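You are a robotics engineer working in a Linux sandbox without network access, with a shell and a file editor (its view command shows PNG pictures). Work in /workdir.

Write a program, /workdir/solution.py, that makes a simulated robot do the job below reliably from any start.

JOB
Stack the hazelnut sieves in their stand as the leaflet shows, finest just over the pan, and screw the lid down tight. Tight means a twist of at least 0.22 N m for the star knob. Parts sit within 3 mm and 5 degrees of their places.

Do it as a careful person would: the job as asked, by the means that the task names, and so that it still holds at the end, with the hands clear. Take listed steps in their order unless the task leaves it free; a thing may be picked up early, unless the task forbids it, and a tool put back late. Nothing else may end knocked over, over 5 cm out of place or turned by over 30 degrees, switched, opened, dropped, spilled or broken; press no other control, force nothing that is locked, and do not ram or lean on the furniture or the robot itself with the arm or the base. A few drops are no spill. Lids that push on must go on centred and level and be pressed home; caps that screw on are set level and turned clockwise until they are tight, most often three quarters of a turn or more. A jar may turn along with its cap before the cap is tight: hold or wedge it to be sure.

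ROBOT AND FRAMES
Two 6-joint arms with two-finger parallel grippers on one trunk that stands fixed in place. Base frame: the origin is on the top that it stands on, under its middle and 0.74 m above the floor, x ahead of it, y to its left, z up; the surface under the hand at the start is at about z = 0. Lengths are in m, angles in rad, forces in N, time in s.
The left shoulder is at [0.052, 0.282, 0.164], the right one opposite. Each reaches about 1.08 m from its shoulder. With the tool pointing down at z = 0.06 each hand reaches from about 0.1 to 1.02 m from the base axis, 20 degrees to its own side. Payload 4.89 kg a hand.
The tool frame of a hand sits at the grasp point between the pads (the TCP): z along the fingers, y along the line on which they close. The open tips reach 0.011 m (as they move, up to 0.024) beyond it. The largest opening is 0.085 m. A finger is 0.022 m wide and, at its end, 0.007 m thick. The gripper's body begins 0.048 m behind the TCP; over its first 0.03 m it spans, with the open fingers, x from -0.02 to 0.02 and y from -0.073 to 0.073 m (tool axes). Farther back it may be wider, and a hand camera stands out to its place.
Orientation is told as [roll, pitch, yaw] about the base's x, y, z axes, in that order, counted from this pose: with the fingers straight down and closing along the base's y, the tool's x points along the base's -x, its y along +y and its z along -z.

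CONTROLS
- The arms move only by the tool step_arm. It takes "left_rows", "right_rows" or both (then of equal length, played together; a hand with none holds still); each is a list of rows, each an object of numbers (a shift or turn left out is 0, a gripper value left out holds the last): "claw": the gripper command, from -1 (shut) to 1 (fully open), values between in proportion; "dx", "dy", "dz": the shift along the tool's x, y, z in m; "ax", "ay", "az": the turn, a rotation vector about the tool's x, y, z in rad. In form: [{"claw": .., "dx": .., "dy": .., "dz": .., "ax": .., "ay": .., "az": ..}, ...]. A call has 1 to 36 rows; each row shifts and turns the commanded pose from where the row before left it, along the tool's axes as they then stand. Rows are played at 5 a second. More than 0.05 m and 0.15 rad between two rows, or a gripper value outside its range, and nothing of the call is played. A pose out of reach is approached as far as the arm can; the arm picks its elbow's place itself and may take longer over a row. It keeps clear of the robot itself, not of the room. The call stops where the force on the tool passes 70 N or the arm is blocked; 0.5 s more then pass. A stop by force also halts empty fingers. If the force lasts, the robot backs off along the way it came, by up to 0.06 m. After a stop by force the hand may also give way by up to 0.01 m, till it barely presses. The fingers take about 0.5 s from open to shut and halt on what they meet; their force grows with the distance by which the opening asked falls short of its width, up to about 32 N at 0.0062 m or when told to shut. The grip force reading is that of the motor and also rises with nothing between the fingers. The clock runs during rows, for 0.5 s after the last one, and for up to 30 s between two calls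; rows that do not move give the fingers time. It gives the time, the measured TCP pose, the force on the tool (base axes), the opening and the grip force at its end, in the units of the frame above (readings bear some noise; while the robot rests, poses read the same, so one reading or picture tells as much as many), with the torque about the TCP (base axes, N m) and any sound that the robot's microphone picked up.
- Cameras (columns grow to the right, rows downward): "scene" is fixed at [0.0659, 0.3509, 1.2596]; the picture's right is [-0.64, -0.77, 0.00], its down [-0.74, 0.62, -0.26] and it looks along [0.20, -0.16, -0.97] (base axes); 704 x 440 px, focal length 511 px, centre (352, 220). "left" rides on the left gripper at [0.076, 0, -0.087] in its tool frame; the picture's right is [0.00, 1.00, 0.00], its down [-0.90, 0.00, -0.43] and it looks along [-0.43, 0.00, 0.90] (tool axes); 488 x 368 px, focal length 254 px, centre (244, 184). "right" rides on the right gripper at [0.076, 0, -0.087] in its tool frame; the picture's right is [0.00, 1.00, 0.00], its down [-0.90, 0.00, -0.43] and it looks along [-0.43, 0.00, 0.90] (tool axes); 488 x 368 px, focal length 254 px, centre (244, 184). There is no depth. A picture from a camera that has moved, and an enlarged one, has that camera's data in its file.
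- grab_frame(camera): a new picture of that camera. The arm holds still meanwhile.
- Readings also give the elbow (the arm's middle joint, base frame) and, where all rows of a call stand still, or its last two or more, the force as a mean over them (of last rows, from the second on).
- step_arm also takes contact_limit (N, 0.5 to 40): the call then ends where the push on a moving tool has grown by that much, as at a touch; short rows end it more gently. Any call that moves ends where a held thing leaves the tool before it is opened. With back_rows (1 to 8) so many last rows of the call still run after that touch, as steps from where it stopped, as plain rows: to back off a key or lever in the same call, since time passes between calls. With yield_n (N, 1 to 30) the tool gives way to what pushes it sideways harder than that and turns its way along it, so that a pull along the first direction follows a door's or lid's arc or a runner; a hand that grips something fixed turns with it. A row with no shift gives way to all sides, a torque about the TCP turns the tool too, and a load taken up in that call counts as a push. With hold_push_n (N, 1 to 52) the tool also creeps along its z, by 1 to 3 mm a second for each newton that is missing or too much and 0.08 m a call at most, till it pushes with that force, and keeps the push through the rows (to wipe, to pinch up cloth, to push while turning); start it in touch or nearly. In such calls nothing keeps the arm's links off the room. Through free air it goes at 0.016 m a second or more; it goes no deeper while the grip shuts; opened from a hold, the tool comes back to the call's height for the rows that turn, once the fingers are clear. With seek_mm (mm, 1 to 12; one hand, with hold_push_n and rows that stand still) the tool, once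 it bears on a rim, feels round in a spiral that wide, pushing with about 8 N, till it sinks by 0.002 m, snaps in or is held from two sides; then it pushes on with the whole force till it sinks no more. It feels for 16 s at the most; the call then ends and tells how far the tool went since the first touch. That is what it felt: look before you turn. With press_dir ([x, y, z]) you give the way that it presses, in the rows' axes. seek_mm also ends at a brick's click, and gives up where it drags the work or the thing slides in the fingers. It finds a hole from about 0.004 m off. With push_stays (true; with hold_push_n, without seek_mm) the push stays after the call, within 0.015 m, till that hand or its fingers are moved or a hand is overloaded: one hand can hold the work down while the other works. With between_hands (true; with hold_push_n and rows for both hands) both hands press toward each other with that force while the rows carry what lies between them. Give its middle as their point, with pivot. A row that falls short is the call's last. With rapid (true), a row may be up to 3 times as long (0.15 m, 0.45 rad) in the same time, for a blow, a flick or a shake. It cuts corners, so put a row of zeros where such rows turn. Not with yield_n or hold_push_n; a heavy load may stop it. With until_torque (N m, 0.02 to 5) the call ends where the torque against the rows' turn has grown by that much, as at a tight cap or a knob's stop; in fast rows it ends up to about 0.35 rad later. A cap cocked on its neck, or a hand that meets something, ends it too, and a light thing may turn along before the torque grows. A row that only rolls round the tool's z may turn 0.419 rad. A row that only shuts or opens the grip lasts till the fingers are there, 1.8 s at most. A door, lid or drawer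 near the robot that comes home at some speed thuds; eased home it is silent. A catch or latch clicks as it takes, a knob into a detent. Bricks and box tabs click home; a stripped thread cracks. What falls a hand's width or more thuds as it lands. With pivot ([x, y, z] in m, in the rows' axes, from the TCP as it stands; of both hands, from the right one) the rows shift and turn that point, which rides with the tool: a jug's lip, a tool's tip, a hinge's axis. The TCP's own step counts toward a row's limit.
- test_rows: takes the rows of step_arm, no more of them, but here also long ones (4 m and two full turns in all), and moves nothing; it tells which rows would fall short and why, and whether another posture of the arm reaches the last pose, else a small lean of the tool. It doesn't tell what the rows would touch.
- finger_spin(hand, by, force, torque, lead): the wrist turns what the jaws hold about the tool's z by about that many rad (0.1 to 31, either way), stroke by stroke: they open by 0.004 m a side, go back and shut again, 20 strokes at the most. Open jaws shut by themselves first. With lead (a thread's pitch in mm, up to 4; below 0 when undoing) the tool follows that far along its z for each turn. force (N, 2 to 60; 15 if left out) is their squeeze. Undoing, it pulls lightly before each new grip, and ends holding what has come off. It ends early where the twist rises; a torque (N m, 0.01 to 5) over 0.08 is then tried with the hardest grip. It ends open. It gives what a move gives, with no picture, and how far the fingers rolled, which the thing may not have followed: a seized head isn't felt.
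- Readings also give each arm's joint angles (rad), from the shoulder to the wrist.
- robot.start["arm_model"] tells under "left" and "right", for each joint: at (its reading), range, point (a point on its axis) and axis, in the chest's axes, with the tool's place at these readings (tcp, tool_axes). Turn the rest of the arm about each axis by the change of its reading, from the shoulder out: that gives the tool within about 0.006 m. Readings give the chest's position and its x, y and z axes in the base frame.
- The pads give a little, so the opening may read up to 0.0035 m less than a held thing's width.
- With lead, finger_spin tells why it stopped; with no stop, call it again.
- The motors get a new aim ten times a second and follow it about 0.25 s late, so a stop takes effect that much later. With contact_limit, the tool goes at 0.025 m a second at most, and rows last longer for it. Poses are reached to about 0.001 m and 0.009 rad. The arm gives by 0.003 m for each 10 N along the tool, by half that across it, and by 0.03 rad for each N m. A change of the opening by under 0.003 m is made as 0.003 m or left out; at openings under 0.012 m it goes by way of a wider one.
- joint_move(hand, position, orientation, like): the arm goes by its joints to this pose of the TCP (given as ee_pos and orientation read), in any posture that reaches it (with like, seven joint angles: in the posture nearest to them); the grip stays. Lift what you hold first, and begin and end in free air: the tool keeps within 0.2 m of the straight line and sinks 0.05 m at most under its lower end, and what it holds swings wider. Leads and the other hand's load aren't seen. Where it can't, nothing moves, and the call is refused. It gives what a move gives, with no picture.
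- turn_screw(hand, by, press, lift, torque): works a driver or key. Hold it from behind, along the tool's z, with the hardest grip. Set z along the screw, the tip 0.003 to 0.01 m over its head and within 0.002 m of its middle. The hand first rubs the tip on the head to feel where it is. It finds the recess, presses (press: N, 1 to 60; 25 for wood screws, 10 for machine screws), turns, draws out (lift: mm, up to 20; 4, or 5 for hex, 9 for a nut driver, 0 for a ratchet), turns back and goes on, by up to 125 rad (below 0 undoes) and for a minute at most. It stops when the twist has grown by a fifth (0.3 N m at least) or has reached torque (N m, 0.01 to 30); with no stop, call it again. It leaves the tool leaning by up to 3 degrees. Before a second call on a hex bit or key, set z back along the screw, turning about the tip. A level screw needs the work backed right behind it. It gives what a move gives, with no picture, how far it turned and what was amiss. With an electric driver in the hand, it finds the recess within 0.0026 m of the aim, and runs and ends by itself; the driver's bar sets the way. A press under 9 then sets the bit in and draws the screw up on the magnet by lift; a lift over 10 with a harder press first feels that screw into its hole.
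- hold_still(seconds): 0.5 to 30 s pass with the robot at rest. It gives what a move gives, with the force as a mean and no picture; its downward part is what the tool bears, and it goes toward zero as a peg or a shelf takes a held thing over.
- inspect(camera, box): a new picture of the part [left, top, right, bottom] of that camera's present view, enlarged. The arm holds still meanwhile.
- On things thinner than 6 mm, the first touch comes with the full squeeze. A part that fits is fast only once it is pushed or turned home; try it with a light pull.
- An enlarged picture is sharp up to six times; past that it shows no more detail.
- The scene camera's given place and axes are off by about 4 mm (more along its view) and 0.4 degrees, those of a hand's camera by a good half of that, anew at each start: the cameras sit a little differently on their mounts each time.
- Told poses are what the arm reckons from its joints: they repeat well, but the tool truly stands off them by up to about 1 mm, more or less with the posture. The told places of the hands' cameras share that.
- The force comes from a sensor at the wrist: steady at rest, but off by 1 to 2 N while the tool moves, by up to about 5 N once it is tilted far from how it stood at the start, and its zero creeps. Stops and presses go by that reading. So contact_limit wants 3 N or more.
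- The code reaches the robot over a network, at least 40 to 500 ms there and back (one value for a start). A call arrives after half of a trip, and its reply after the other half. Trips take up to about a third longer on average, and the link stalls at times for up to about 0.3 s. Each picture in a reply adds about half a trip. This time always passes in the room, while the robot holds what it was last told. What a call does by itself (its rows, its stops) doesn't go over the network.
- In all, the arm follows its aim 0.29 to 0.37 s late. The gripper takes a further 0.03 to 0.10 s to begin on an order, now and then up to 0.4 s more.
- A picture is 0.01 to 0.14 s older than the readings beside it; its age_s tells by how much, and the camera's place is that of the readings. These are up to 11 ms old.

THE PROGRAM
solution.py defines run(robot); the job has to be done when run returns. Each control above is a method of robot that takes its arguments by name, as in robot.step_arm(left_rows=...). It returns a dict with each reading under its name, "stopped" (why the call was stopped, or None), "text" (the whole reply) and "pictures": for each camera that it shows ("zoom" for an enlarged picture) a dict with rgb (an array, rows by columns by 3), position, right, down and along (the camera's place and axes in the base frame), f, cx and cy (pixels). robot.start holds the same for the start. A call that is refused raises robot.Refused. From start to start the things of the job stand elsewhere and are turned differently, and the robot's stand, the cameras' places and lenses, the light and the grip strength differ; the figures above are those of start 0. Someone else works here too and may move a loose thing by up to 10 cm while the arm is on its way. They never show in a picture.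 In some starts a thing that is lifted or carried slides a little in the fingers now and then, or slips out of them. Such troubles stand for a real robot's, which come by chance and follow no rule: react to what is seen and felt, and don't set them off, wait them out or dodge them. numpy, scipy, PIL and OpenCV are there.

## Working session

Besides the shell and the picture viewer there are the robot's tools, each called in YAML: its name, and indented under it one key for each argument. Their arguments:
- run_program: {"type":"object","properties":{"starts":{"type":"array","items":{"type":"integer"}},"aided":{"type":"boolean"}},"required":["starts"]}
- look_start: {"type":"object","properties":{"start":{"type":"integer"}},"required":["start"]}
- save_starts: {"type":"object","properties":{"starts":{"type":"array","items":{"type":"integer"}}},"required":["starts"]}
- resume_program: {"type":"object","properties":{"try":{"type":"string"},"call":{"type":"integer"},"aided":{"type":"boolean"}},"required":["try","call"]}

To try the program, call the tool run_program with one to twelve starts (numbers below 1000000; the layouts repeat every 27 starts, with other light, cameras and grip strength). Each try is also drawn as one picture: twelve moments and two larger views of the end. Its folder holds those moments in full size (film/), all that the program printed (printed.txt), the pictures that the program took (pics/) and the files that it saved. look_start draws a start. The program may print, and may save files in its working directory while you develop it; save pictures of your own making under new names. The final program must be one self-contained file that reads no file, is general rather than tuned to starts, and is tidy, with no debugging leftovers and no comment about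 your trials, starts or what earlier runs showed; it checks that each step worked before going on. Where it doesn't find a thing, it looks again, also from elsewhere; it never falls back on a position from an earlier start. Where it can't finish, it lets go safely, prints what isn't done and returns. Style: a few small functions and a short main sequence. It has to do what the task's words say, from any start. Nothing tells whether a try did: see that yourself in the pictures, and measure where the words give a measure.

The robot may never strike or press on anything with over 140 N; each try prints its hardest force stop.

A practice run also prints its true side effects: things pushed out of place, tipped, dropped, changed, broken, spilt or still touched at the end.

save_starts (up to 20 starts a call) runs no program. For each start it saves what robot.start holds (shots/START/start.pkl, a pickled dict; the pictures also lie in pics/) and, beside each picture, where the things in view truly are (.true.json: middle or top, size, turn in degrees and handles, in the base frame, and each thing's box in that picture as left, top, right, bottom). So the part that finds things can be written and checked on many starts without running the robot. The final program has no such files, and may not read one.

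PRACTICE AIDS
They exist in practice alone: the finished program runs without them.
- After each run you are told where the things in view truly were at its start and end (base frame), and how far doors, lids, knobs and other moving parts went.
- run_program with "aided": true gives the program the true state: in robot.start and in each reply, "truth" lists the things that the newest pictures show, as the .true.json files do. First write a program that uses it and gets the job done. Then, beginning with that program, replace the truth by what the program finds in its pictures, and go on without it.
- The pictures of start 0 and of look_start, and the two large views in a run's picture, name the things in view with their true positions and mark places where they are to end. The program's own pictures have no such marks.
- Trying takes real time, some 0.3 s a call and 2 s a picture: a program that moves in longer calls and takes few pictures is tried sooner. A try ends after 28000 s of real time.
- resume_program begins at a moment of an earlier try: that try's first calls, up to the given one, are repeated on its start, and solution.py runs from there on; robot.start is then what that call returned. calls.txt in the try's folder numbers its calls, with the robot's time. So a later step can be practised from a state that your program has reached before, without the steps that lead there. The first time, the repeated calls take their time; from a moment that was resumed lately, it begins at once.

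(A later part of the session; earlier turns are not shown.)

run_program:
  starts: [67,90,87,110,112,120,124,128,130,134,111,115]

```text
start 67: the program ran to its end; ended at 808 s after 299 calls; force stops 0; side effects: none; picture: runs/036_start67/film.png
truly, at the start (base frame, m): sieve pan middle [0.504, -0.392, 0.02], turned -72.0 degrees; red sieve middle [0.5, -0.046, 0.02], turned 47.0 degrees; yellow sieve middle [0.34, 0.486, 0.02], turned 83.0 degrees; green sieve middle [0.144, -0.024, 0.02], turned 96.0 degrees; blue sieve middle [0.193, 0.203, 0.02], turned -124.0 degrees; sieve lid middle [0.436, 0.226, 0.019], turned 73.0 degrees; star knob middle [0.055, -0.223, 0.01], turned 27.0 degrees; leaflet middle [0.645, 0.344, 0.133], turned -88.0 degrees
truly, at the end (base frame, m): sieve pan middle [0.33, 0.02, 0.05], turned 6.0 degrees; red sieve middle [0.33, 0.02, 0.082], turned 123.0 degrees; yellow sieve middle [0.329, 0.02, 0.114], turned -21.0 degrees; green sieve middle [0.33, 0.021, 0.146], turned 53.0 degrees; blue sieve middle [0.33, 0.02, 0.178], turned 161.0 degrees; sieve lid middle [0.33, 0.021, 0.209], turned 90.0 degrees; star knob middle [0.33, -0.058, 0.216], turned -43.0 degrees; star knob middle [0.33, 0.098, 0.216], turned 64.0 degrees; leaflet middle [0.645, 0.344, 0.133], turned -88.0 degrees
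The sieves are stacked and the lid is tight.

start 90: the program ran to its end; ended at 966 s after 351 calls; force stops 0; side effects: none; picture: runs/036_start90/film.png
truly, at the start (base frame, m): sieve pan middle [0.478, -0.265, 0.02], turned -153.0 degrees; red sieve middle [0.574, -0.018, 0.02], turned -48.0 degrees; yellow sieve middle [0.272, 0.35, 0.02], turned 44.0 degrees; green sieve middle [0.181, -0.17, 0.02], turned 57.0 degrees; blue sieve middle [0.202, 0.133, 0.02], turned 116.0 degrees; sieve lid middle [0.465, 0.247, 0.019], turned -79.0 degrees; star knob middle [0.334, -0.257, 0.01], turned -15.0 degrees; star knob middle [0.227, -0.379, 0.01], turned 74.0 degrees; leaflet middle [0.686, 0.333, 0.133], turned -91.0 degrees
truly, at the end (base frame, m): sieve pan middle [0.379, 0.02, 0.05], turned -64.0 degrees; red sieve middle [0.379, 0.02, 0.082], turned 27.0 degrees; yellow sieve middle [0.378, 0.019, 0.114], turned -44.0 degrees; green sieve middle [0.379, 0.02, 0.146], turned 101.0 degrees; blue sieve middle [0.379, 0.02, 0.178], turned 117.0 degrees; sieve lid middle [0.379, 0.02, 0.209], turned -90.0 degrees; star knob middle [0.38, -0.058, 0.216], turned 8.0 degrees; star knob middle [0.38, 0.098, 0.216], turned 67.0 degrees; leaflet middle [0.686, 0.333, 0.133], turned -91.0 degrees
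Trouble with the pan: it has slipped out of the fingers.
The sieves are stacked and the lid is tight.

start 87: the program ran to its end; ended at 935 s after 373 calls; force stops 0; side effects: none; picture: runs/036_start87/film.png
truly, at the start (base frame, m): sieve pan middle [0.421, -0.326, 0.02], turned 4.0 degrees; red sieve middle [0.601, -0.195, 0.02], turned -99.0 degrees; yellow sieve middle [0.446, 0.473, 0.02], turned 147.0 degrees; green sieve middle [0.251, -0.114, 0.02], turned 29.0 degrees; blue sieve middle [0.188, 0.074, 0.02], turned -118.0 degrees; sieve lid middle [0.428, 0.207, 0.019], turned -175.0 degrees; star knob middle [0.171, -0.369, 0.01], turned -125.0 degrees; leaflet middle [0.703, 0.271, 0.133], turned -88.0 degrees
truly, at the end (base frame, m): sieve pan middle [0.38, 0.021, 0.05], turned -35.0 degrees; red sieve middle [0.38, 0.02, 0.082], turned 141.0 degrees; yellow sieve middle [0.38, 0.02, 0.114], turned 12.0 degrees; green sieve middle [0.379, 0.019, 0.146], turned 91.0 degrees; blue sieve middle [0.379, 0.02, 0.178], turned -118.0 degrees; sieve lid middle [0.379, 0.019, 0.209], turned -90.0 degrees; star knob middle [0.38, 0.098, 0.216], turned 170.0 degrees; star knob middle [0.38, -0.058, 0.216], turned -55.0 degrees
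Trouble with the pan: it has slipped out of the fingers.
Trouble with the yellow: it has slipped out of the fingers.
Not done: a knob is tight but does not seem to be down on the lid. Not in the stand: nothing. The lid is not known to be tight.

start 110: the program ran to its end; ended at 796 s after 294 calls; force stops 0; side effects: none; picture: runs/036_start110/film.png
truly, at the start (base frame, m): sieve pan middle [0.411, -0.39, 0.02], turned -28.0 degrees; red sieve middle [0.476, -0.195, 0.02], turned 134.0 degrees; yellow sieve middle [0.411, 0.426, 0.02], turned -166.0 degrees; green sieve middle [0.206, -0.349, 0.02], turned 62.0 degrees; blue sieve middle [0.13, 0.121, 0.02], turned 144.0 degrees; sieve lid middle [0.409, 0.221, 0.019], turned 94.0 degrees; star knob middle [0.204, -0.142, 0.01], turned 22.0 degrees; leaflet middle [0.661, 0.3, 0.133], turned -91.0 degrees
truly, at the end (base frame, m): sieve pan middle [0.329, -0.03, 0.05], turned 46.0 degrees; red sieve middle [0.329, -0.029, 0.082], turned -167.0 degrees; yellow sieve middle [0.329, -0.03, 0.114], turned -136.0 degrees; green sieve middle [0.33, -0.03, 0.146], turned 168.0 degrees; blue sieve middle [0.33, -0.03, 0.178], turned 176.0 degrees; sieve lid middle [0.33, -0.03, 0.209], turned 90.0 degrees; star knob middle [0.33, 0.048, 0.216], turned 9.0 degrees; star knob middle [0.33, -0.108, 0.216], turned -109.0 degrees; leaflet middle [0.661, 0.3, 0.133], turned -91.0 degrees
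The sieves are stacked and the lid is tight.

start 112: the program ran to its end; ended at 755 s after 292 calls; force stops 0; side effects: none; picture: runs/036_start112/film.png
truly, at the start (base frame, m): sieve pan middle [0.524, -0.065, 0.02], turned -103.0 degrees; red sieve middle [0.271, -0.292, 0.02], turned 70.0 degrees; yellow sieve middle [0.406, 0.683, 0.02], turned -153.0 degrees; green sieve middle [0.235, -0.048, 0.02], turned -81.0 degrees; blue sieve middle [0.573, 0.119, 0.02], turned 53.0 degrees; sieve lid middle [0.392, 0.41, 0.019], turned 162.0 degrees; star knob middle [0.265, 0.186, 0.01], turned 15.0 degrees; star knob middle [0.441, -0.207, 0.01], turned -50.0 degrees; leaflet middle [0.659, 0.494, 0.133], turned -86.0 degrees
truly, at the end (base frame, m): sieve pan middle [0.38, 0.17, 0.05], turned -59.0 degrees; red sieve middle [0.38, 0.17, 0.082], turned 55.0 degrees; yellow sieve middle [0.38, 0.171, 0.114], turned 87.0 degrees; green sieve middle [0.38, 0.17, 0.146], turned -126.0 degrees; blue sieve middle [0.38, 0.171, 0.178], turned 23.0 degrees; sieve lid middle [0.38, 0.17, 0.209], turned 90.0 degrees; star knob middle [0.38, 0.248, 0.216], turned -61.0 degrees; star knob middle [0.38, 0.092, 0.216], turned -46.0 degrees; leaflet middle [0.659, 0.494, 0.133], turned -86.0 degrees
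The sieves are stacked and the lid is tight.

start 120: the program ran to its end; ended at 723 s after 406 calls; force stops 0; side effects: none; picture: runs/036_start120/film.png
truly, at the start (base frame, m): sieve pan middle [0.393, -0.217, 0.02], turned 97.0 degrees; red sieve middle [0.581, -0.114, 0.02], turned -73.0 degrees; yellow sieve middle [0.233, 0.401, 0.02], turned 176.0 degrees; green sieve middle [0.208, 0.055, 0.02], turned -105.0 degrees; blue sieve middle [0.22, 0.227, 0.02], turned -117.0 degrees; sieve lid middle [0.434, 0.234, 0.019], turned 120.0 degrees; star knob middle [0.543, -0.321, 0.01], turned -127.0 degrees; star knob middle [0.14, -0.231, 0.01], turned -168.0 degrees; leaflet middle [0.668, 0.401, 0.133], turned -91.0 degrees
truly, at the end (base frame, m): sieve pan middle [0.379, 0.07, 0.05], turned 156.0 degrees; red sieve middle [0.379, 0.07, 0.082], turned -28.0 degrees; yellow sieve middle [0.38, 0.07, 0.114], turned 38.0 degrees; green sieve middle [0.379, 0.07, 0.146], turned -166.0 degrees; blue sieve middle [0.379, 0.07, 0.178], turned -178.0 degrees; sieve lid middle [0.38, 0.07, 0.209], turned 90.0 degrees; star knob middle [0.543, -0.321, 0.01], turned -127.0 degrees; star knob middle [0.38, 0.148, 0.223], turned 160.0 degrees; leaflet middle [0.668, 0.401, 0.133], turned -91.0 degrees
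Trouble with the knob: the fingers missed it.
Trouble with the knob: it is not where it was.
Trouble with the knob: it is not where it was.
Trouble with the knob: it has moved.
Trouble with the knob: it is not where it was.
Trouble with the knob: it is not where it was.
Trouble with the knob: it is not where it was.
Trouble with the knob: it is not where it was.
Not done: the knob is not in its place. Not in the stand: knob. The lid is not known to be tight.

start 124: the program ran to its end; ended at 773 s after 505 calls; force stops 0; side effects: none; picture: runs/036_start124/film.png
truly, at the start (base frame, m): sieve pan middle [0.401, -0.401, 0.02], turned 33.0 degrees; red sieve middle [0.515, -0.101, 0.02], turned 149.0 degrees; yellow sieve middle [0.392, 0.4, 0.02], turned 110.0 degrees; green sieve middle [0.065, -0.242, 0.02], turned 52.0 degrees; blue sieve middle [0.209, 0.133, 0.02], turned -135.0 degrees; sieve lid middle [0.412, 0.142, 0.019], turned 117.0 degrees; star knob middle [0.297, -0.2, 0.01], turned -172.0 degrees; star knob middle [0.308, -0.262, 0.01], turned -97.0 degrees; leaflet middle [0.661, 0.252, 0.133], turned -90.0 degrees
truly, at the end (base frame, m): sieve pan middle [0.33, -0.08, 0.05], turned 125.0 degrees; red sieve middle [0.329, -0.08, 0.082], turned -162.0 degrees; yellow sieve middle [0.33, -0.08, 0.114], turned 24.0 degrees; green sieve middle [0.33, -0.08, 0.146], turned 83.0 degrees; blue sieve middle [0.33, -0.079, 0.178], turned -136.0 degrees; sieve lid middle [0.33, -0.079, 0.209], turned 90.0 degrees; star knob middle [0.297, -0.2, 0.01], turned -172.0 degrees; star knob middle [0.33, -0.002, 0.223], turned -72.0 degrees; leaflet middle [0.661, 0.252, 0.133], turned -90.0 degrees
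Trouble with the knob: it is not where it was.
Trouble with the knob: it is not where it was.
Trouble with the knob: it has moved.
Trouble with the knob: it is not where it was.
Trouble with the knob: it is not where it was.
Trouble with the knob: no hand has room to get there.
Trouble with the knob: it is not where it was.
Trouble with the knob: the fingers missed it.
Not done: the knob is not in its place. Not in the stand: knob. The lid is not known to be tight.

start 128: the program ran to its end; ended at 927 s after 329 calls; force stops 0; side effects: none; picture: runs/036_start128/film.png
truly, at the start (base frame, m): sieve pan middle [0.538, -0.262, 0.02], turned 141.0 degrees; red sieve middle [0.16, -0.028, 0.02], turned -47.0 degrees; yellow sieve middle [0.315, 0.523, 0.02], turned -96.0 degrees; green sieve middle [0.259, -0.237, 0.02], turned -27.0 degrees; blue sieve middle [0.303, 0.288, 0.02], turned -17.0 degrees; sieve lid middle [0.503, 0.249, 0.019], turned -86.0 degrees; star knob middle [0.217, -0.359, 0.01], turned -71.0 degrees; star knob middle [0.548, -0.09, 0.01], turned -146.0 degrees; leaflet middle [0.712, 0.354, 0.133], turned -89.0 degrees
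truly, at the end (base frame, m): sieve pan middle [0.379, 0.07, 0.05], turned -158.0 degrees; red sieve middle [0.38, 0.07, 0.082], turned -157.0 degrees; yellow sieve middle [0.379, 0.07, 0.114], turned 144.0 degrees; green sieve middle [0.379, 0.07, 0.146], turned 50.0 degrees; blue sieve middle [0.379, 0.07, 0.178], turned -60.0 degrees; sieve lid middle [0.38, 0.07, 0.209], turned -90.0 degrees; star knob middle [0.38, -0.008, 0.216], turned -93.0 degrees; star knob middle [0.38, 0.148, 0.216], turned -168.0 degrees
The sieves are stacked and the lid is tight.

start 130: the program ran to its end; ended at 831 s after 337 calls; force stops 0; side effects: none; picture: runs/036_start130/film.png
truly, at the start (base frame, m): sieve pan middle [0.557, -0.259, 0.02], turned -100.0 degrees; red sieve middle [0.517, -0.017, 0.02], turned -177.0 degrees; yellow sieve middle [0.442, 0.614, 0.02], turned 34.0 degrees; green sieve middle [0.244, -0.066, 0.02], turned 46.0 degrees; blue sieve middle [0.257, 0.389, 0.02], turned -139.0 degrees; sieve lid middle [0.514, 0.292, 0.019], turned -93.0 degrees; star knob middle [0.097, -0.144, 0.01], turned 41.0 degrees; star knob middle [0.253, 0.088, 0.01], turned 109.0 degrees; leaflet middle [0.707, 0.483, 0.133], turned -91.0 degrees
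truly, at the end (base frame, m): sieve pan middle [0.38, 0.17, 0.05], turned -39.0 degrees; red sieve middle [0.38, 0.17, 0.082], turned -163.0 degrees; yellow sieve middle [0.38, 0.171, 0.114], turned -73.0 degrees; green sieve middle [0.379, 0.171, 0.146], turned 4.0 degrees; blue sieve middle [0.38, 0.17, 0.178], turned 132.0 degrees; sieve lid middle [0.38, 0.171, 0.209], turned -90.0 degrees; star knob middle [0.38, 0.248, 0.216], turned 140.0 degrees; star knob middle [0.38, 0.092, 0.216], turned 52.0 degrees
The sieves are stacked and the lid is tight.

start 134: the program ran to its end; ended at 857 s after 292 calls; force stops 0; side effects: none; picture: runs/036_start134/film.png
truly, at the start (base frame, m): sieve pan middle [0.631, -0.09, 0.02], turned 149.0 degrees; red sieve middle [0.618, 0.134, 0.02], turned -79.0 degrees; yellow sieve middle [0.269, 0.336, 0.02], turned -80.0 degrees; green sieve middle [0.186, -0.1, 0.02], turned 141.0 degrees; blue sieve middle [0.247, 0.146, 0.02], turned 47.0 degrees; sieve lid middle [0.369, 0.534, 0.019], turned 157.0 degrees; star knob middle [0.356, -0.054, 0.01], turned 29.0 degrees; star knob middle [0.337, -0.293, 0.01], turned 130.0 degrees; leaflet middle [0.622, 0.564, 0.133], turned -91.0 degrees
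truly, at the end (base frame, m): sieve pan middle [0.38, 0.17, 0.05], turned 15.0 degrees; red sieve middle [0.38, 0.17, 0.082], turned -4.0 degrees; yellow sieve middle [0.38, 0.169, 0.114], turned -155.0 degrees; green sieve middle [0.379, 0.169, 0.146], turned 97.0 degrees; blue sieve middle [0.38, 0.17, 0.178], turned 47.0 degrees; sieve lid middle [0.38, 0.17, 0.209], turned 90.0 degrees; star knob middle [0.38, 0.248, 0.216], turned 28.0 degrees; star knob middle [0.38, 0.092, 0.216], turned 134.0 degrees; leaflet middle [0.622, 0.564, 0.133], turned -91.0 degrees
The sieves are stacked and the lid is tight.

start 111: the program ran to its end; ended at 947 s after 447 calls; force stops 0; side effects: none; picture: runs/036_start111/film.png
truly, at the start (base frame, m): sieve pan middle [0.417, -0.563, 0.02], turned -7.0 degrees; red sieve middle [0.651, -0.251, 0.02], turned 111.0 degrees; yellow sieve middle [0.242, 0.288, 0.02], turned -94.0 degrees; green sieve middle [0.351, -0.361, 0.02], turned -69.0 degrees; blue sieve middle [0.166, -0.07, 0.02], turned 12.0 degrees; sieve lid middle [0.489, 0.149, 0.019], turned -83.0 degrees; star knob middle [0.21, -0.432, 0.01], turned 55.0 degrees; star knob middle [0.166, -0.53, 0.01], turned -38.0 degrees; leaflet middle [0.695, 0.199, 0.133], turned -94.0 degrees
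truly, at the end (base frame, m): sieve pan middle [0.38, -0.13, 0.05], turned 120.0 degrees; red sieve middle [0.379, -0.13, 0.082], turned 156.0 degrees; yellow sieve middle [0.38, -0.131, 0.114], turned 162.0 degrees; green sieve middle [0.38, -0.131, 0.146], turned -143.0 degrees; blue sieve middle [0.38, -0.131, 0.178], turned 11.0 degrees; sieve lid middle [0.38, -0.131, 0.209], turned -90.0 degrees; star knob middle [0.38, -0.052, 0.216], turned 16.0 degrees; star knob middle [0.38, -0.208, 0.216], turned 162.0 degrees; leaflet middle [0.695, 0.199, 0.133], turned -94.0 degrees
Trouble with the pan: it is not where it was.
Trouble with the knob: it does not go down on its seat.
The sieves are stacked and the lid is tight.

start 115: the program ran to its end; ended at 905 s after 322 calls; force stops 0; side effects: none; picture: runs/036_start115/film.png
truly, at the start (base frame, m): sieve pan middle [0.445, -0.354, 0.02], turned -173.0 degrees; red sieve middle [0.598, -0.039, 0.02], turned -135.0 degrees; yellow sieve middle [0.334, 0.367, 0.02], turned 180.0 degrees; green sieve middle [0.187, -0.233, 0.02], turned 85.0 degrees; blue sieve middle [0.185, 0.0, 0.02], turned -138.0 degrees; sieve lid middle [0.466, 0.181, 0.019], turned -110.0 degrees; star knob middle [0.419, -0.201, 0.01], turned 8.0 degrees; star knob middle [0.326, -0.23, 0.01], turned 98.0 degrees; leaflet middle [0.699, 0.309, 0.133], turned -86.0 degrees
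truly, at the end (base frame, m): sieve pan middle [0.38, -0.031, 0.05], turned -98.0 degrees; red sieve middle [0.38, -0.031, 0.082], turned -104.0 degrees; yellow sieve middle [0.38, -0.031, 0.114], turned 56.0 degrees; green sieve middle [0.38, -0.031, 0.146], turned 144.0 degrees; blue sieve middle [0.38, -0.03, 0.178], turned -139.0 degrees; sieve lid middle [0.379, -0.03, 0.209], turned -90.0 degrees; star knob middle [0.38, -0.108, 0.216], turned -113.0 degrees; star knob middle [0.38, 0.048, 0.216], turned 105.0 degrees; leaflet middle [0.699, 0.309, 0.133], turned -86.0 degrees
Trouble with the yellow: it is not where it was.
The sieves are stacked and the lid is tight.
```

```bash
cd /workdir; for s in 120 124; do grep -n "parts" runs/036_start$s/log.txt | head -1 | cut -c1-400; sed -n '/in_place<bring knob/,$p' runs/036_start$s/log.txt | grep -v "unreach\|identify<" | cut -c1-170 | head -48; echo; done; tail -12 runs/036_start87/log.txt | cut -c1-200
```

```text
1:  14.3 parts True {'red': [[0.58, -0.114, 0.0]], 'yellow': [[0.24, 0.394, 0.0]], 'green': [[0.212, 0.054, 0.0]], 'blue': [[0.224, 0.226, 0.0]], 'lid': [[0.428, 0.242, 0.524]], 'pan': [[0.392, -0.214, 0.0]], 'knob': [[0.14, -0.23, 0.0], [0.48, 0.746, 0.0]]}
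 324.4   fit#67 in_place<bring knob q 0.82 [ 0.3808  0.148   0.2135  0.0002  0.     -0.327 ] d [   1.5    0.3   -0.     0.2    0.  -326. ] op 0.0549
 332.2 approach left [ 0.4793  0.7435  0.0285  0.     -0.2     1.309 ]
 332.2 identified knob [ 0.4808  0.7384  0.0073  0.8298 -0.4024  3.4857] tilt 0.90 16.1 s
 350.6 approach left [ 0.4808  0.7475  0.0301  0.     -0.2     1.5709]
 354.1     left {'contact_limit': 8} -> [ 0.4825  0.7474  0.0302 -0.004  -0.201   1.569 ] op 0.0556 F [ 0.4 -0.2 -0.5]   
 354.1   fit#69 take<fetch knob q 0.69 [ 0.4808  0.7396  0.0073  0.8298 -0.4024  3.4857] d [0.  1.2 0.  0.  0.  0. ] op 0.0556
 356.2 PRINT Trouble with the knob: the fingers missed it.
 361.2     left {'contact_limit': 20} -> [ 0.4841  0.734   0.0991 -0.004  -0.201   1.569 ] op 0.0300 F [ 0.2  0.3 -0.5]   
 378.9 parts True {'knob': [[0.34, 0.726, 0.0]]}
 387.1 approach left [0.34   0.726  0.028  0.     0.     1.0472]
 387.1 PRINT Trouble with the knob: it is not where it was.
 424.1 parts True {'knob': [[0.476, 0.726, 0.0]]}
 432.2 approach left [0.476  0.726  0.028  0.     0.     1.0472]
 432.2 PRINT Trouble with the knob: it is not where it was.
 471.6 parts True {'knob': [[0.508, 0.734, 0.0]]}
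 478.3 approach left [ 0.5043  0.7276  0.028   0.     -0.6     1.0472]
 478.3 identified knob [ 0.5078  0.7406  0.005   0.5684 -0.0567  3.3599] tilt 0.57 14.8 s
 496.4 approach left [ 0.5071  0.7461  0.0312  0.     -0.2     1.7006]
 500.0     left {'contact_limit': 8} -> [ 0.5079  0.7461  0.0305  0.     -0.203   1.7   ] op 0.0549 F [ 0.1  0.2 -0.1]   
 500.0   fit#85 take<fetch knob q 0.58 [ 0.5078  0.748   0.005   0.5684 -0.0567  3.3599] d [0.  7.4 0.  0.  0.  0. ] op 0.0549
 500.0 PRINT Trouble with the knob: it has moved.
 505.1     left {'contact_limit': 20} -> [ 0.5097  0.7317  0.0987  0.     -0.204   1.7   ] op 0.0647 F [ 0.3  0.5 -0.4]   
 522.6 parts True {'knob': [[0.5, 0.734, 0.0]]}
 529.0 approach left [ 0.4963  0.7276  0.028   0.     -0.6     1.0472]
 529.0 identified knob [ 0.5018  0.7405  0.0051  0.5736 -0.0594  3.3606] tilt 0.58 13.9 s
 550.5 approach left [ 0.502   0.7394  0.0296  0.      0.8    -1.4435]
 554.2     left {'contact_limit': 8} -> [ 0.5021  0.7402  0.03    0.004   0.801  -1.44  ] op 0.0549 F [ 0.7 -0.1 -1.9]   
 554.2   fit#91 take<fetch knob q 0.05 [ 0.5019  0.7411  0.0051  0.5736 -0.0594  3.3606] d [0.  0.6 0.  0.  0.  0. ] op 0.0549
 554.2   fit#91 take<fetch knob q 0.05 [ 0.5019  0.7411  0.0051  0.5736 -0.0594  3.3606] d [0.  0.6 0.  0.  0.  0. ] op 0.0549
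 554.2 PRINT Trouble with the knob: it is not where it was.
 559.6     left {'contact_limit': 20} -> [ 0.5079  0.69    0.0785  0.002   0.801  -1.44  ] op 0.0647 F [ 0.3  0.2 -1.7]   
 578.7 parts True {'knob': [[0.444, 0.734, 0.0]]}
 585.6 approach left [ 0.4453  0.7318  0.0285  0.     -0.2     2.0944]
 585.6 identified knob [ 0.444   0.7302  0.0074  0.9199 -0.0003  3.1403] tilt 0.92 15.3 s
 611.4 approach left [ 0.444   0.7348  0.0295  0.      0.6    -1.5724]
 615.2     left {'contact_limit': 8} -> [ 0.4438  0.7346  0.0293  0.005   0.6    -1.568 ] op 0.0549 F [ 0.6  0.6 -1.4]   
 615.2   fit#97 take<fetch knob q 0.11 [ 0.4437  0.7311  0.0074  0.9199 -0.0003  3.1403] d [-0.3  0.9  0.  -0.   0.   0. ] op 0.0549
 615.2   fit#97 take<fetch knob q 0.11 [ 0.4437  0.7311  0.0074  0.9199 -0.0003  3.1403] d [-0.3  0.9  0.  -0.   0.   0. ] op 0.0549
 615.2 PRINT Trouble with the knob: it is not where it was.
 620.5     left {'contact_limit': 20} -> [ 0.4434  0.6953  0.0866  0.005   0.6    -1.568 ] op 0.0647 F [ 0.6  0.1 -1.4]   
 638.3 parts True {'knob': [[0.508, 0.73, 0.0]]}
 644.8 approach left [ 0.5043  0.7236  0.028   0.     -0.6     1.0472]
 644.8 identified knob [ 0.5116  0.7121  0.0034  0.52   -0.3805  3.817 ] tilt 0.63 13.4 s
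 664.1 approach left [ 0.5112  0.7159  0.029  -0.      0.4    -1.4708]
 667.9     left {'contact_limit': 8} -> [ 0.5112  0.7161  0.029   0.002   0.396  -1.466 ] op 0.0549 F [ 0.4  0.6 -0.3]   
 667.9   fit#103 take<fetch knob q 0.06 [ 0.5125  0.71    0.0034  0.52   -0.3805  3.817 ] d [ 0.9 -2.1  0.   0.   0.   0. ] op 0.0549
 667.9   fit#103 take<fetch knob q 0.06 [ 0.5125  0.71    0.0034  0.52   -0.3805  3.817 ] d [ 0.9 -2.1  0.   0.   0.   0. ] op 0.0549
 667.9 PRINT Trouble with the knob: it is not where it was.

1:  13.4 parts True {'red': [[0.52, -0.098, 0.0]], 'yellow': [[0.392, 0.386, 0.0]], 'green': [[0.072, -0.238, 0.0]], 'blue': [[0.216, 0.122, 0.0]], 'lid': [[0.416, 0.138, 0.524]], 'pan': [[0.4, -0.406, 0.0]], 'knob': [[0.312, -0.266, 0.0], [0.252, 0.594, 0.0]]}
 307.9   fit#67 in_place<bring knob q 0.85 [ 0.3306 -0.0027  0.2135 -0.0002  0.     -0.1811] d [   0.    -0.1   -0.    -0.2    0.  -181.1] op 0.0551
 315.1 approach left [ 0.2586  0.5874  0.0269  0.      0.8    -0.7854]
 315.1 PRINT Trouble with the knob: it is not where it was.
 352.2 parts False {'knob': [[0.228, 0.594, 0.0]]}
 365.9 parts True {'knob': [[0.552, 0.582, 0.0]]}
 372.0 approach left [ 0.5495  0.5776  0.0285 -0.     -0.4     1.0472]
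 372.0 identified knob [ 0.5521  0.5762  0.0064  0.7122 -0.3621  3.5046] tilt 0.78 17.3 s
 398.6 approach left [ 0.5522  0.5795  0.03    0.      0.6    -1.5971]
 402.3     left {'contact_limit': 8} -> [ 0.5532  0.5799  0.0294 -0.002   0.602  -1.597 ] op 0.0551 F [ 0.8  0.5 -0.4]   
 402.3   fit#78 take<fetch knob q 0.19 [ 0.5473  0.5775  0.0064  0.7122 -0.3621  3.5046] d [-4.7  1.3  0.   0.  -0.   0. ] op 0.0551
 402.3   fit#78 take<fetch knob q 0.19 [ 0.5474  0.5775  0.0064  0.7122 -0.3621  3.5046] d [-4.7  1.3  0.   0.  -0.   0. ] op 0.0551
 402.3 PRINT Trouble with the knob: it is not where it was.
 407.4     left {'contact_limit': 20} -> [ 0.5534  0.5402  0.0873  0.      0.604  -1.597 ] op 0.0653 F [0.1 0.2 0.1]   
 425.9 parts False {'knob': [[0.212, 0.586, 0.0]]}
 439.9 parts True {'knob': [[0.548, 0.582, 0.0]]}
 445.9 approach left [ 0.5455  0.5776  0.0285 -0.     -0.4     1.0472]
 445.9 identified knob [ 0.5488  0.5759  0.0063  0.6217 -0.511   3.7972] tilt 0.78 16.7 s
 464.8 approach left [ 0.5471  0.5815  0.0305 -0.     -0.4     1.3656]
 468.3     left {'contact_limit': 8} -> [ 0.5477  0.5814  0.0302 -0.003  -0.401   1.365 ] op 0.0551 F [-0.1  0.2 -0.2]   
 468.3   fit#88 take<fetch knob q 0.14 [ 0.5493  0.574   0.0063  0.6217 -0.511   3.7972] d [ 0.6 -2.   0.  -0.   0.   0. ] op 0.0551
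 468.3   fit#88 take<fetch knob q 0.47 [ 0.5492  0.5648  0.0063  0.6217 -0.511   3.7972] d [  0.4 -11.1   0.   -0.    0.    0. ] op 0.0551
 468.3 PRINT Trouble with the knob: it has moved.
 473.4     left {'contact_limit': 20} -> [ 0.5418  0.5566  0.0954 -0.004  -0.401   1.363 ] op 0.0653 F [ 0.1 -0.4 -1. ]   
 491.2 parts False {'knob': [[0.264, 0.61, 0.0]]}
 505.2 parts True {'knob': [[0.284, 0.594, 0.0]]}
 512.9 approach left [0.284  0.594  0.028  0.     0.     1.0472]
 512.9 PRINT Trouble with the knob: it is not where it was.
 551.4 parts False {'knob': [[0.232, 0.574, 0.0]]}
 566.2 parts True {'knob': [[0.472, 0.594, 0.0]]}
 572.4 approach left [ 0.4695  0.5896  0.0285 -0.     -0.4     1.0472]
 572.4 identified knob [ 0.4741  0.5933  0.0068  0.8268 -0.189   3.2649] tilt 0.84 15.7 s
 590.5 approach left [ 0.4743  0.5995  0.0303  0.     -0.4     1.5228]
 594.3     left {'contact_limit': 8} -> [ 0.4745  0.5999  0.0297 -0.002  -0.4     1.522 ] op 0.0551 F [0.2 0.5 0.1]   
 594.3   fit#107 take<fetch knob q 0.23 [ 0.4741  0.5935  0.0068  0.8268 -0.189   3.2649] d [0.  0.2 0.  0.  0.  0. ] op 0.0551
 594.3   fit#107 take<fetch knob q 0.21 [ 0.4742  0.5938  0.0068  0.8268 -0.189   3.2649] d [0.2 0.5 0.  0.  0.  0. ] op 0.0551
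 594.3 PRINT Trouble with the knob: it is not where it was.
 599.4     left {'contact_limit': 20} -> [ 0.4735  0.5729  0.0945 -0.002  -0.4     1.522 ] op 0.0653 F [-0.2  0.2 -0.1]   
 617.4 parts True {'knob': [[0.228, 0.594, 0.0]]}
 626.2 approach left [ 0.2344  0.5903  0.028   0.     -0.6     2.618 ]
 626.2 identified knob [0.2275 0.5992 0.0072 0.73   0.1501 2.9115] tilt 0.74 4.6 s
 626.2 PRINT Trouble with the knob: no hand has room to get there.
 654.1 parts False {'knob': [[0.476, 0.594, 0.0]]}
 667.7 parts True {'knob': [[0.392, 0.594, 0.0]]}
 674.8 approach left [ 0.3907  0.5918  0.0285  0.     -0.2     1.0472]
 674.8 identified knob [ 0.393   0.5894  0.0074  0.8483 -0.4089  3.4907] tilt 0.92 14.0 s
 691.4 approach left [ 0.3929  0.5963  0.03   -0.     -0.4     1.5828]
 695.1     left {'contact_limit': 8} -> [ 0.3935  0.5964  0.0296 -0.002  -0.401   1.583 ] op 0.0551 F [-0.1  0.4 -0.3]   
 695.1   fit#122 take<fetch knob q 0.22 [ 0.3927  0.5927  0.0074  0.8483 -0.4089  3.4907] d [-0.3  3.3  0.   0.   0.   0. ] op 0.0551

 785.6     right {'hand': 'right', 'by': 3.0, 'force': 15, 'torque': 0.35, 'lead': 1.25} -> [ 0.3793 -0.058   0.2358 -0.004  -0.005  -0.344 ] op 0.0484 F [0.5 0.2 0.1]   3.002
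 808.4     right {'hand': 'right', 'by': 3.0, 'force': 15, 'torque': 0.35, 'lead': 1.25} -> [ 0.3794  0.0979  0.235  -0.005  -0.005  -0.112 ] op 0.0504 F [0.3 0.4 0. ]   3.002
 829.8     right {'hand': 'right', 'by': 3.0, 'force': 15, 'torque': 0.35, 'lead': 1.25} -> [ 0.3799 -0.058   0.2339 -0.005   0.002  -0.337 ] op 0.0488 F [ 0.1 -0.5  0.5]   3.002
 859.7     right {'hand': 'right', 'by': 3.0, 'force': 15, 'torque': 0.35, 'lead': 1.25} -> [ 0.3798  0.098   0.2351  0.002  -0.003   0.068 ] op 0.0512 F [-0.1  0.   0.1] the twist at the wrist rose t
 882.4     right {'hand': 'right', 'by': 3.0, 'force': 15, 'torque': 0.35, 'lead': 1.25} -> [ 0.3798 -0.0583  0.2356  0.      0.003  -1.103 ] op 0.0508 F [-0.2  0.4  0. ] the twist at the wrist rose t
 904.1     right {'hand': 'right', 'by': 3.0, 'force': 15, 'torque': 0.35, 'lead': 1.25} -> [ 0.3788  0.0963  0.2356 -0.002  -0.002   1.005 ] op 0.0500 F [-0.1 -0.3  0.2] the twist at the wrist rose t
 921.5     right {'hand': 'right', 'by': 3.0, 'force': 15, 'torque': 0.35, 'lead': 1.25} -> [ 0.3785 -0.0583  0.2356 -0.002   0.      0.234 ] op 0.0488 F [ 0.5 -0.3  0.2] the twist at the wrist rose t
 930.6 approach left [ 0.3775  0.0976  0.244   0.      0.     -1.0418]
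 930.6   fit#95 in_place<check_knobs knob q 0.63 [ 0.3786  0.0984  0.2061 -0.0005  0.0002 -0.1513] d [   0.4   -0.2    0.1   -0.5    0.2 -153.9] op 0.0556
 930.6   fit#95 in_place<check_knobs knob q 0.62 [ 0.3786  0.0983  0.206  -0.0023  0.0019 -0.1555] d [   0.4   -0.3    0.    -2.3    1.9 -158.2] op 0.0556
 930.6 PRINT Not done: a knob is tight but does not seem to be down on the lid. Not in the stand: nothing. The lid is not known to be tight.
 934.5 END
```

```bash
cd /workdir; ls; ls runs | tail -5; wc -l src/*.py; cat src/00_head.py src/10_geometry.py src/20_parts.py
```

```text
__pycache__
dev
pics
runs
shots
solution.py
src
src_bak1
start0
036_start130
036_start134
036_start67
036_start87
036_start90
   15 src/00_head.py
   77 src/10_geometry.py
   62 src/20_parts.py
  170 src/30_vision.py
  151 src/40_arm.py
  129 src/50_cell.py
  107 src/60_survey.py
  234 src/70_handling.py
   71 src/80_main.py
 1016 total
"""Stacks the hazelnut sieves in their stand and screws the lid down with the two star knobs."""
import itertools

import cv2
import numpy as np
from scipy.optimize import differential_evolution, least_squares
from scipy.spatial.transform import Rotation

TURN = 2 * np.pi


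class Trouble(Exception):
    """A step that did not work out."""


# ---------------------------------------------------------------- geometry
# A pose is [x, y, z, roll, pitch, yaw]. A hand's frame has its origin at the TCP, y along the
# jaws and z up the gripper; a part's frame has its origin in the middle of its foot.

def pose(x=0., y=0., z=0., roll=0., pitch=0., yaw=0.):
    return np.array([x, y, z, roll, pitch, yaw], float)


def axes(at):
    return Rotation.from_euler('xyz', at[..., 3:]).as_matrix()


def carry(at, points):
    """Points given in the frame of a pose (or of each of several poses), in the outer frame."""
    return np.asarray(points, float) @ np.swapaxes(axes(at), -1, -2) + at[..., None, :3]


def wrapped(angle):
    return (angle + np.pi) % TURN - np.pi


def unwound(at, yaw):
    """The same pose, with its yaw as near to the given one as whole turns bring it."""
    return np.r_[at[:5], yaw + wrapped(at[5] - yaw)]


def chain(a, b):
    angles = Rotation.from_matrix(axes(a) @ axes(b)).as_euler('xyz')
    return unwound(np.r_[carry(a, [b[:3]])[0], angles], a[5] + b[5])


def inverse(a):
    angles = Rotation.from_matrix(axes(a).T).as_euler('xyz')
    return unwound(np.r_[-a[:3] @ axes(a), angles], -a[5])


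def raised(at, height):
    return at + pose(z=height)


def backed(at, length):
    """The pose (or each of several) moved along its own z."""
    return np.concatenate([at[..., :3] + length * axes(at)[..., 2], at[..., 3:]], -1)


def tilt(at):
    return np.arccos(np.clip(axes(at)[2, 2], -1, 1))


def apart(a, b):
    return np.hypot(a[0] - b[0], a[1] - b[1])


def distance(poses, at):
    """How unlike poses are, with 0.1 m counted as much as a radian."""
    return np.linalg.norm((poses - at) * (10, 10, 10, 1, 1, 1), axis=-1)


def between(waypoints, step=0.045, turn=0.14):
    """Poses along the straight legs between waypoints, at most one step apart."""
    poses = [waypoints[0]]
    for a, b in zip(waypoints, waypoints[1:]):
        count = max(np.linalg.norm(b[:3] - a[:3]) / step, np.linalg.norm(b[3:] - a[3:]) / turn)
        poses += list(np.linspace(a, b, int(count) + 2)[1:])
    return np.array(poses)


def circle(radius, z=0., count=72):
    angles = np.arange(count) * TURN / count
    return np.c_[radius * np.cos(angles), radius * np.sin(angles), np.full(count, z)]


def rectangle(half_x, half_y, z):
    corners = [pose(a * half_x, b * half_y, z) for a, b in ((1, 1), (-1, 1), (-1, -1), (1, -1), (1, 1))]
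    return between(corners, step=0.005)[:-1, :3]


# ---------------------------------------------------------------- the parts

RINGS = ('pan', 'red', 'yellow', 'green', 'blue')    # the leaflet's order, from the bottom up
LOOSE = RINGS[1:] + ('lid', 'pan', 'knob')           # from the easiest to tell to the hardest
PLATE_TOP, NESTING, ROD_OFFSET, ROD_TOP = 0.030, 0.032, 0.078, 0.224
RODS = (ROD_OFFSET, -ROD_OFFSET)
LID_SEAT = PLATE_TOP + len(RINGS) * NESTING
KNOB_SEAT = LID_SEAT + 0.016
THREAD_START, THREAD_PITCH = KNOB_SEAT + 0.0075, 0.00125
TIGHT = 0.35                                         # N m; the job asks for at least 0.22


class Shape:
    """A kind of part: its bulk as discs (x, y, radius), its sharp edges as loops, the tubes (radii
    and heights) that may hide them, and where (radius, height) the pads take it."""

    def __init__(self, discs, height, loops, tubes, symmetry, grip=(0., 0.), width=0., opening=0.):
        self.discs, self.height, self.tubes, self.symmetry = np.array(discs), height, tubes, symmetry
        self.grip, self.width, self.opening = grip, width, opening
        self.points = np.concatenate(loops)
        self.runs = np.concatenate([np.roll(loop, -1, 0) - np.roll(loop, 1, 0) for loop in loops])

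    def middle(self, at):
        return pose(*backed(at, self.height / 2)[:3])

    def resting(self, at):
        """That pose, at the height at which the part just touches the bench."""
        return raised(at, -carry(at, self.points)[:, 2].min())

    def edges(self, eye):
        """The points on its edges that show to an eye, followed by points just ahead of those."""
        ways = (eye - self.points) / np.linalg.norm(eye - self.points, axis=1, keepdims=True)
        x, y, z = (self.points + np.arange(0.002, 0.13, 0.001)[:, None, None] * ways).T
        shown = ~np.any([(np.hypot(x, y) > inner) & (np.hypot(x, y) < outer) & (z > bottom) & (z < top)
                         for inner, outer, bottom, top in self.tubes], (0, 2))
        return np.r_[self.points[shown], (self.points + 0.05 * self.runs)[shown]]


def star(z):
    lobes = 0.0154 + 0.0012 * np.cos(np.arange(48) * 6 * TURN / 48)
    return circle(1., count=48) * lobes[:, None] + (0, 0, z)


RING = Shape([(0, 0, 0.06)], 0.04,
             [circle(0.06, 0.0395), circle(0.0575, 0.0403), circle(0.06, 0.008, 48),
              circle(0.057, 0.01, 36), circle(0.054, 0.0095, 36), circle(0.054, 0.0035, 48)],
             tubes=[(0.058, 0.0598, 0.008, 0.039)], symmetry=0, grip=(0.0585, 0.023), width=0.004, opening=0.03)
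LID = Shape([(0, 0, 0.06), (0, 0.075, 0.02), (0, -0.075, 0.02)], 0.038,
            [circle(0.0598, 0.0105), rectangle(0.013, 0.0918, 0.016), circle(0.012, 0.0375, 16)]
            + [circle(0.0047, 0.016, 16) + (0, y, 0) for y in RODS],
            tubes=[(0., 0.0115, 0.016, 0.037)], symmetry=2, grip=(0., 0.031), width=0.024, opening=0.05)
KNOB = Shape([(0, 0, 0.017)], 0.02,
             [star(0.02), star(0.008), circle(0.004, 0.02, 32), circle(0.009, 0., 48), circle(0.004, 0., 24)],
             tubes=[(0., 0.015, 0.0082, 0.0198), (0., 0.0088, 0.0002, 0.009)],
             symmetry=6, grip=(0., 0.015), width=0.03, opening=0.055)
STAND = Shape([(x, y, 0.036) for x in (-0.042, 0, 0.042) for y in (-0.07, -0.024, 0.024, 0.07)]
              + [(0, -0.105, 0.018), (0, 0.105, 0.018)], 0.038,
              [circle(0.0568, 0.038, 120), circle(0.064, 0.038, 120), rectangle(0.0705, 0.0993, 0.029)],
              tubes=[(0.0575, 0.0635, PLATE_TOP, 0.0375)], symmetry=2)
SHAPES = dict(dict.fromkeys(RINGS, RING), lid=LID, knob=KNOB, stand=STAND)
```

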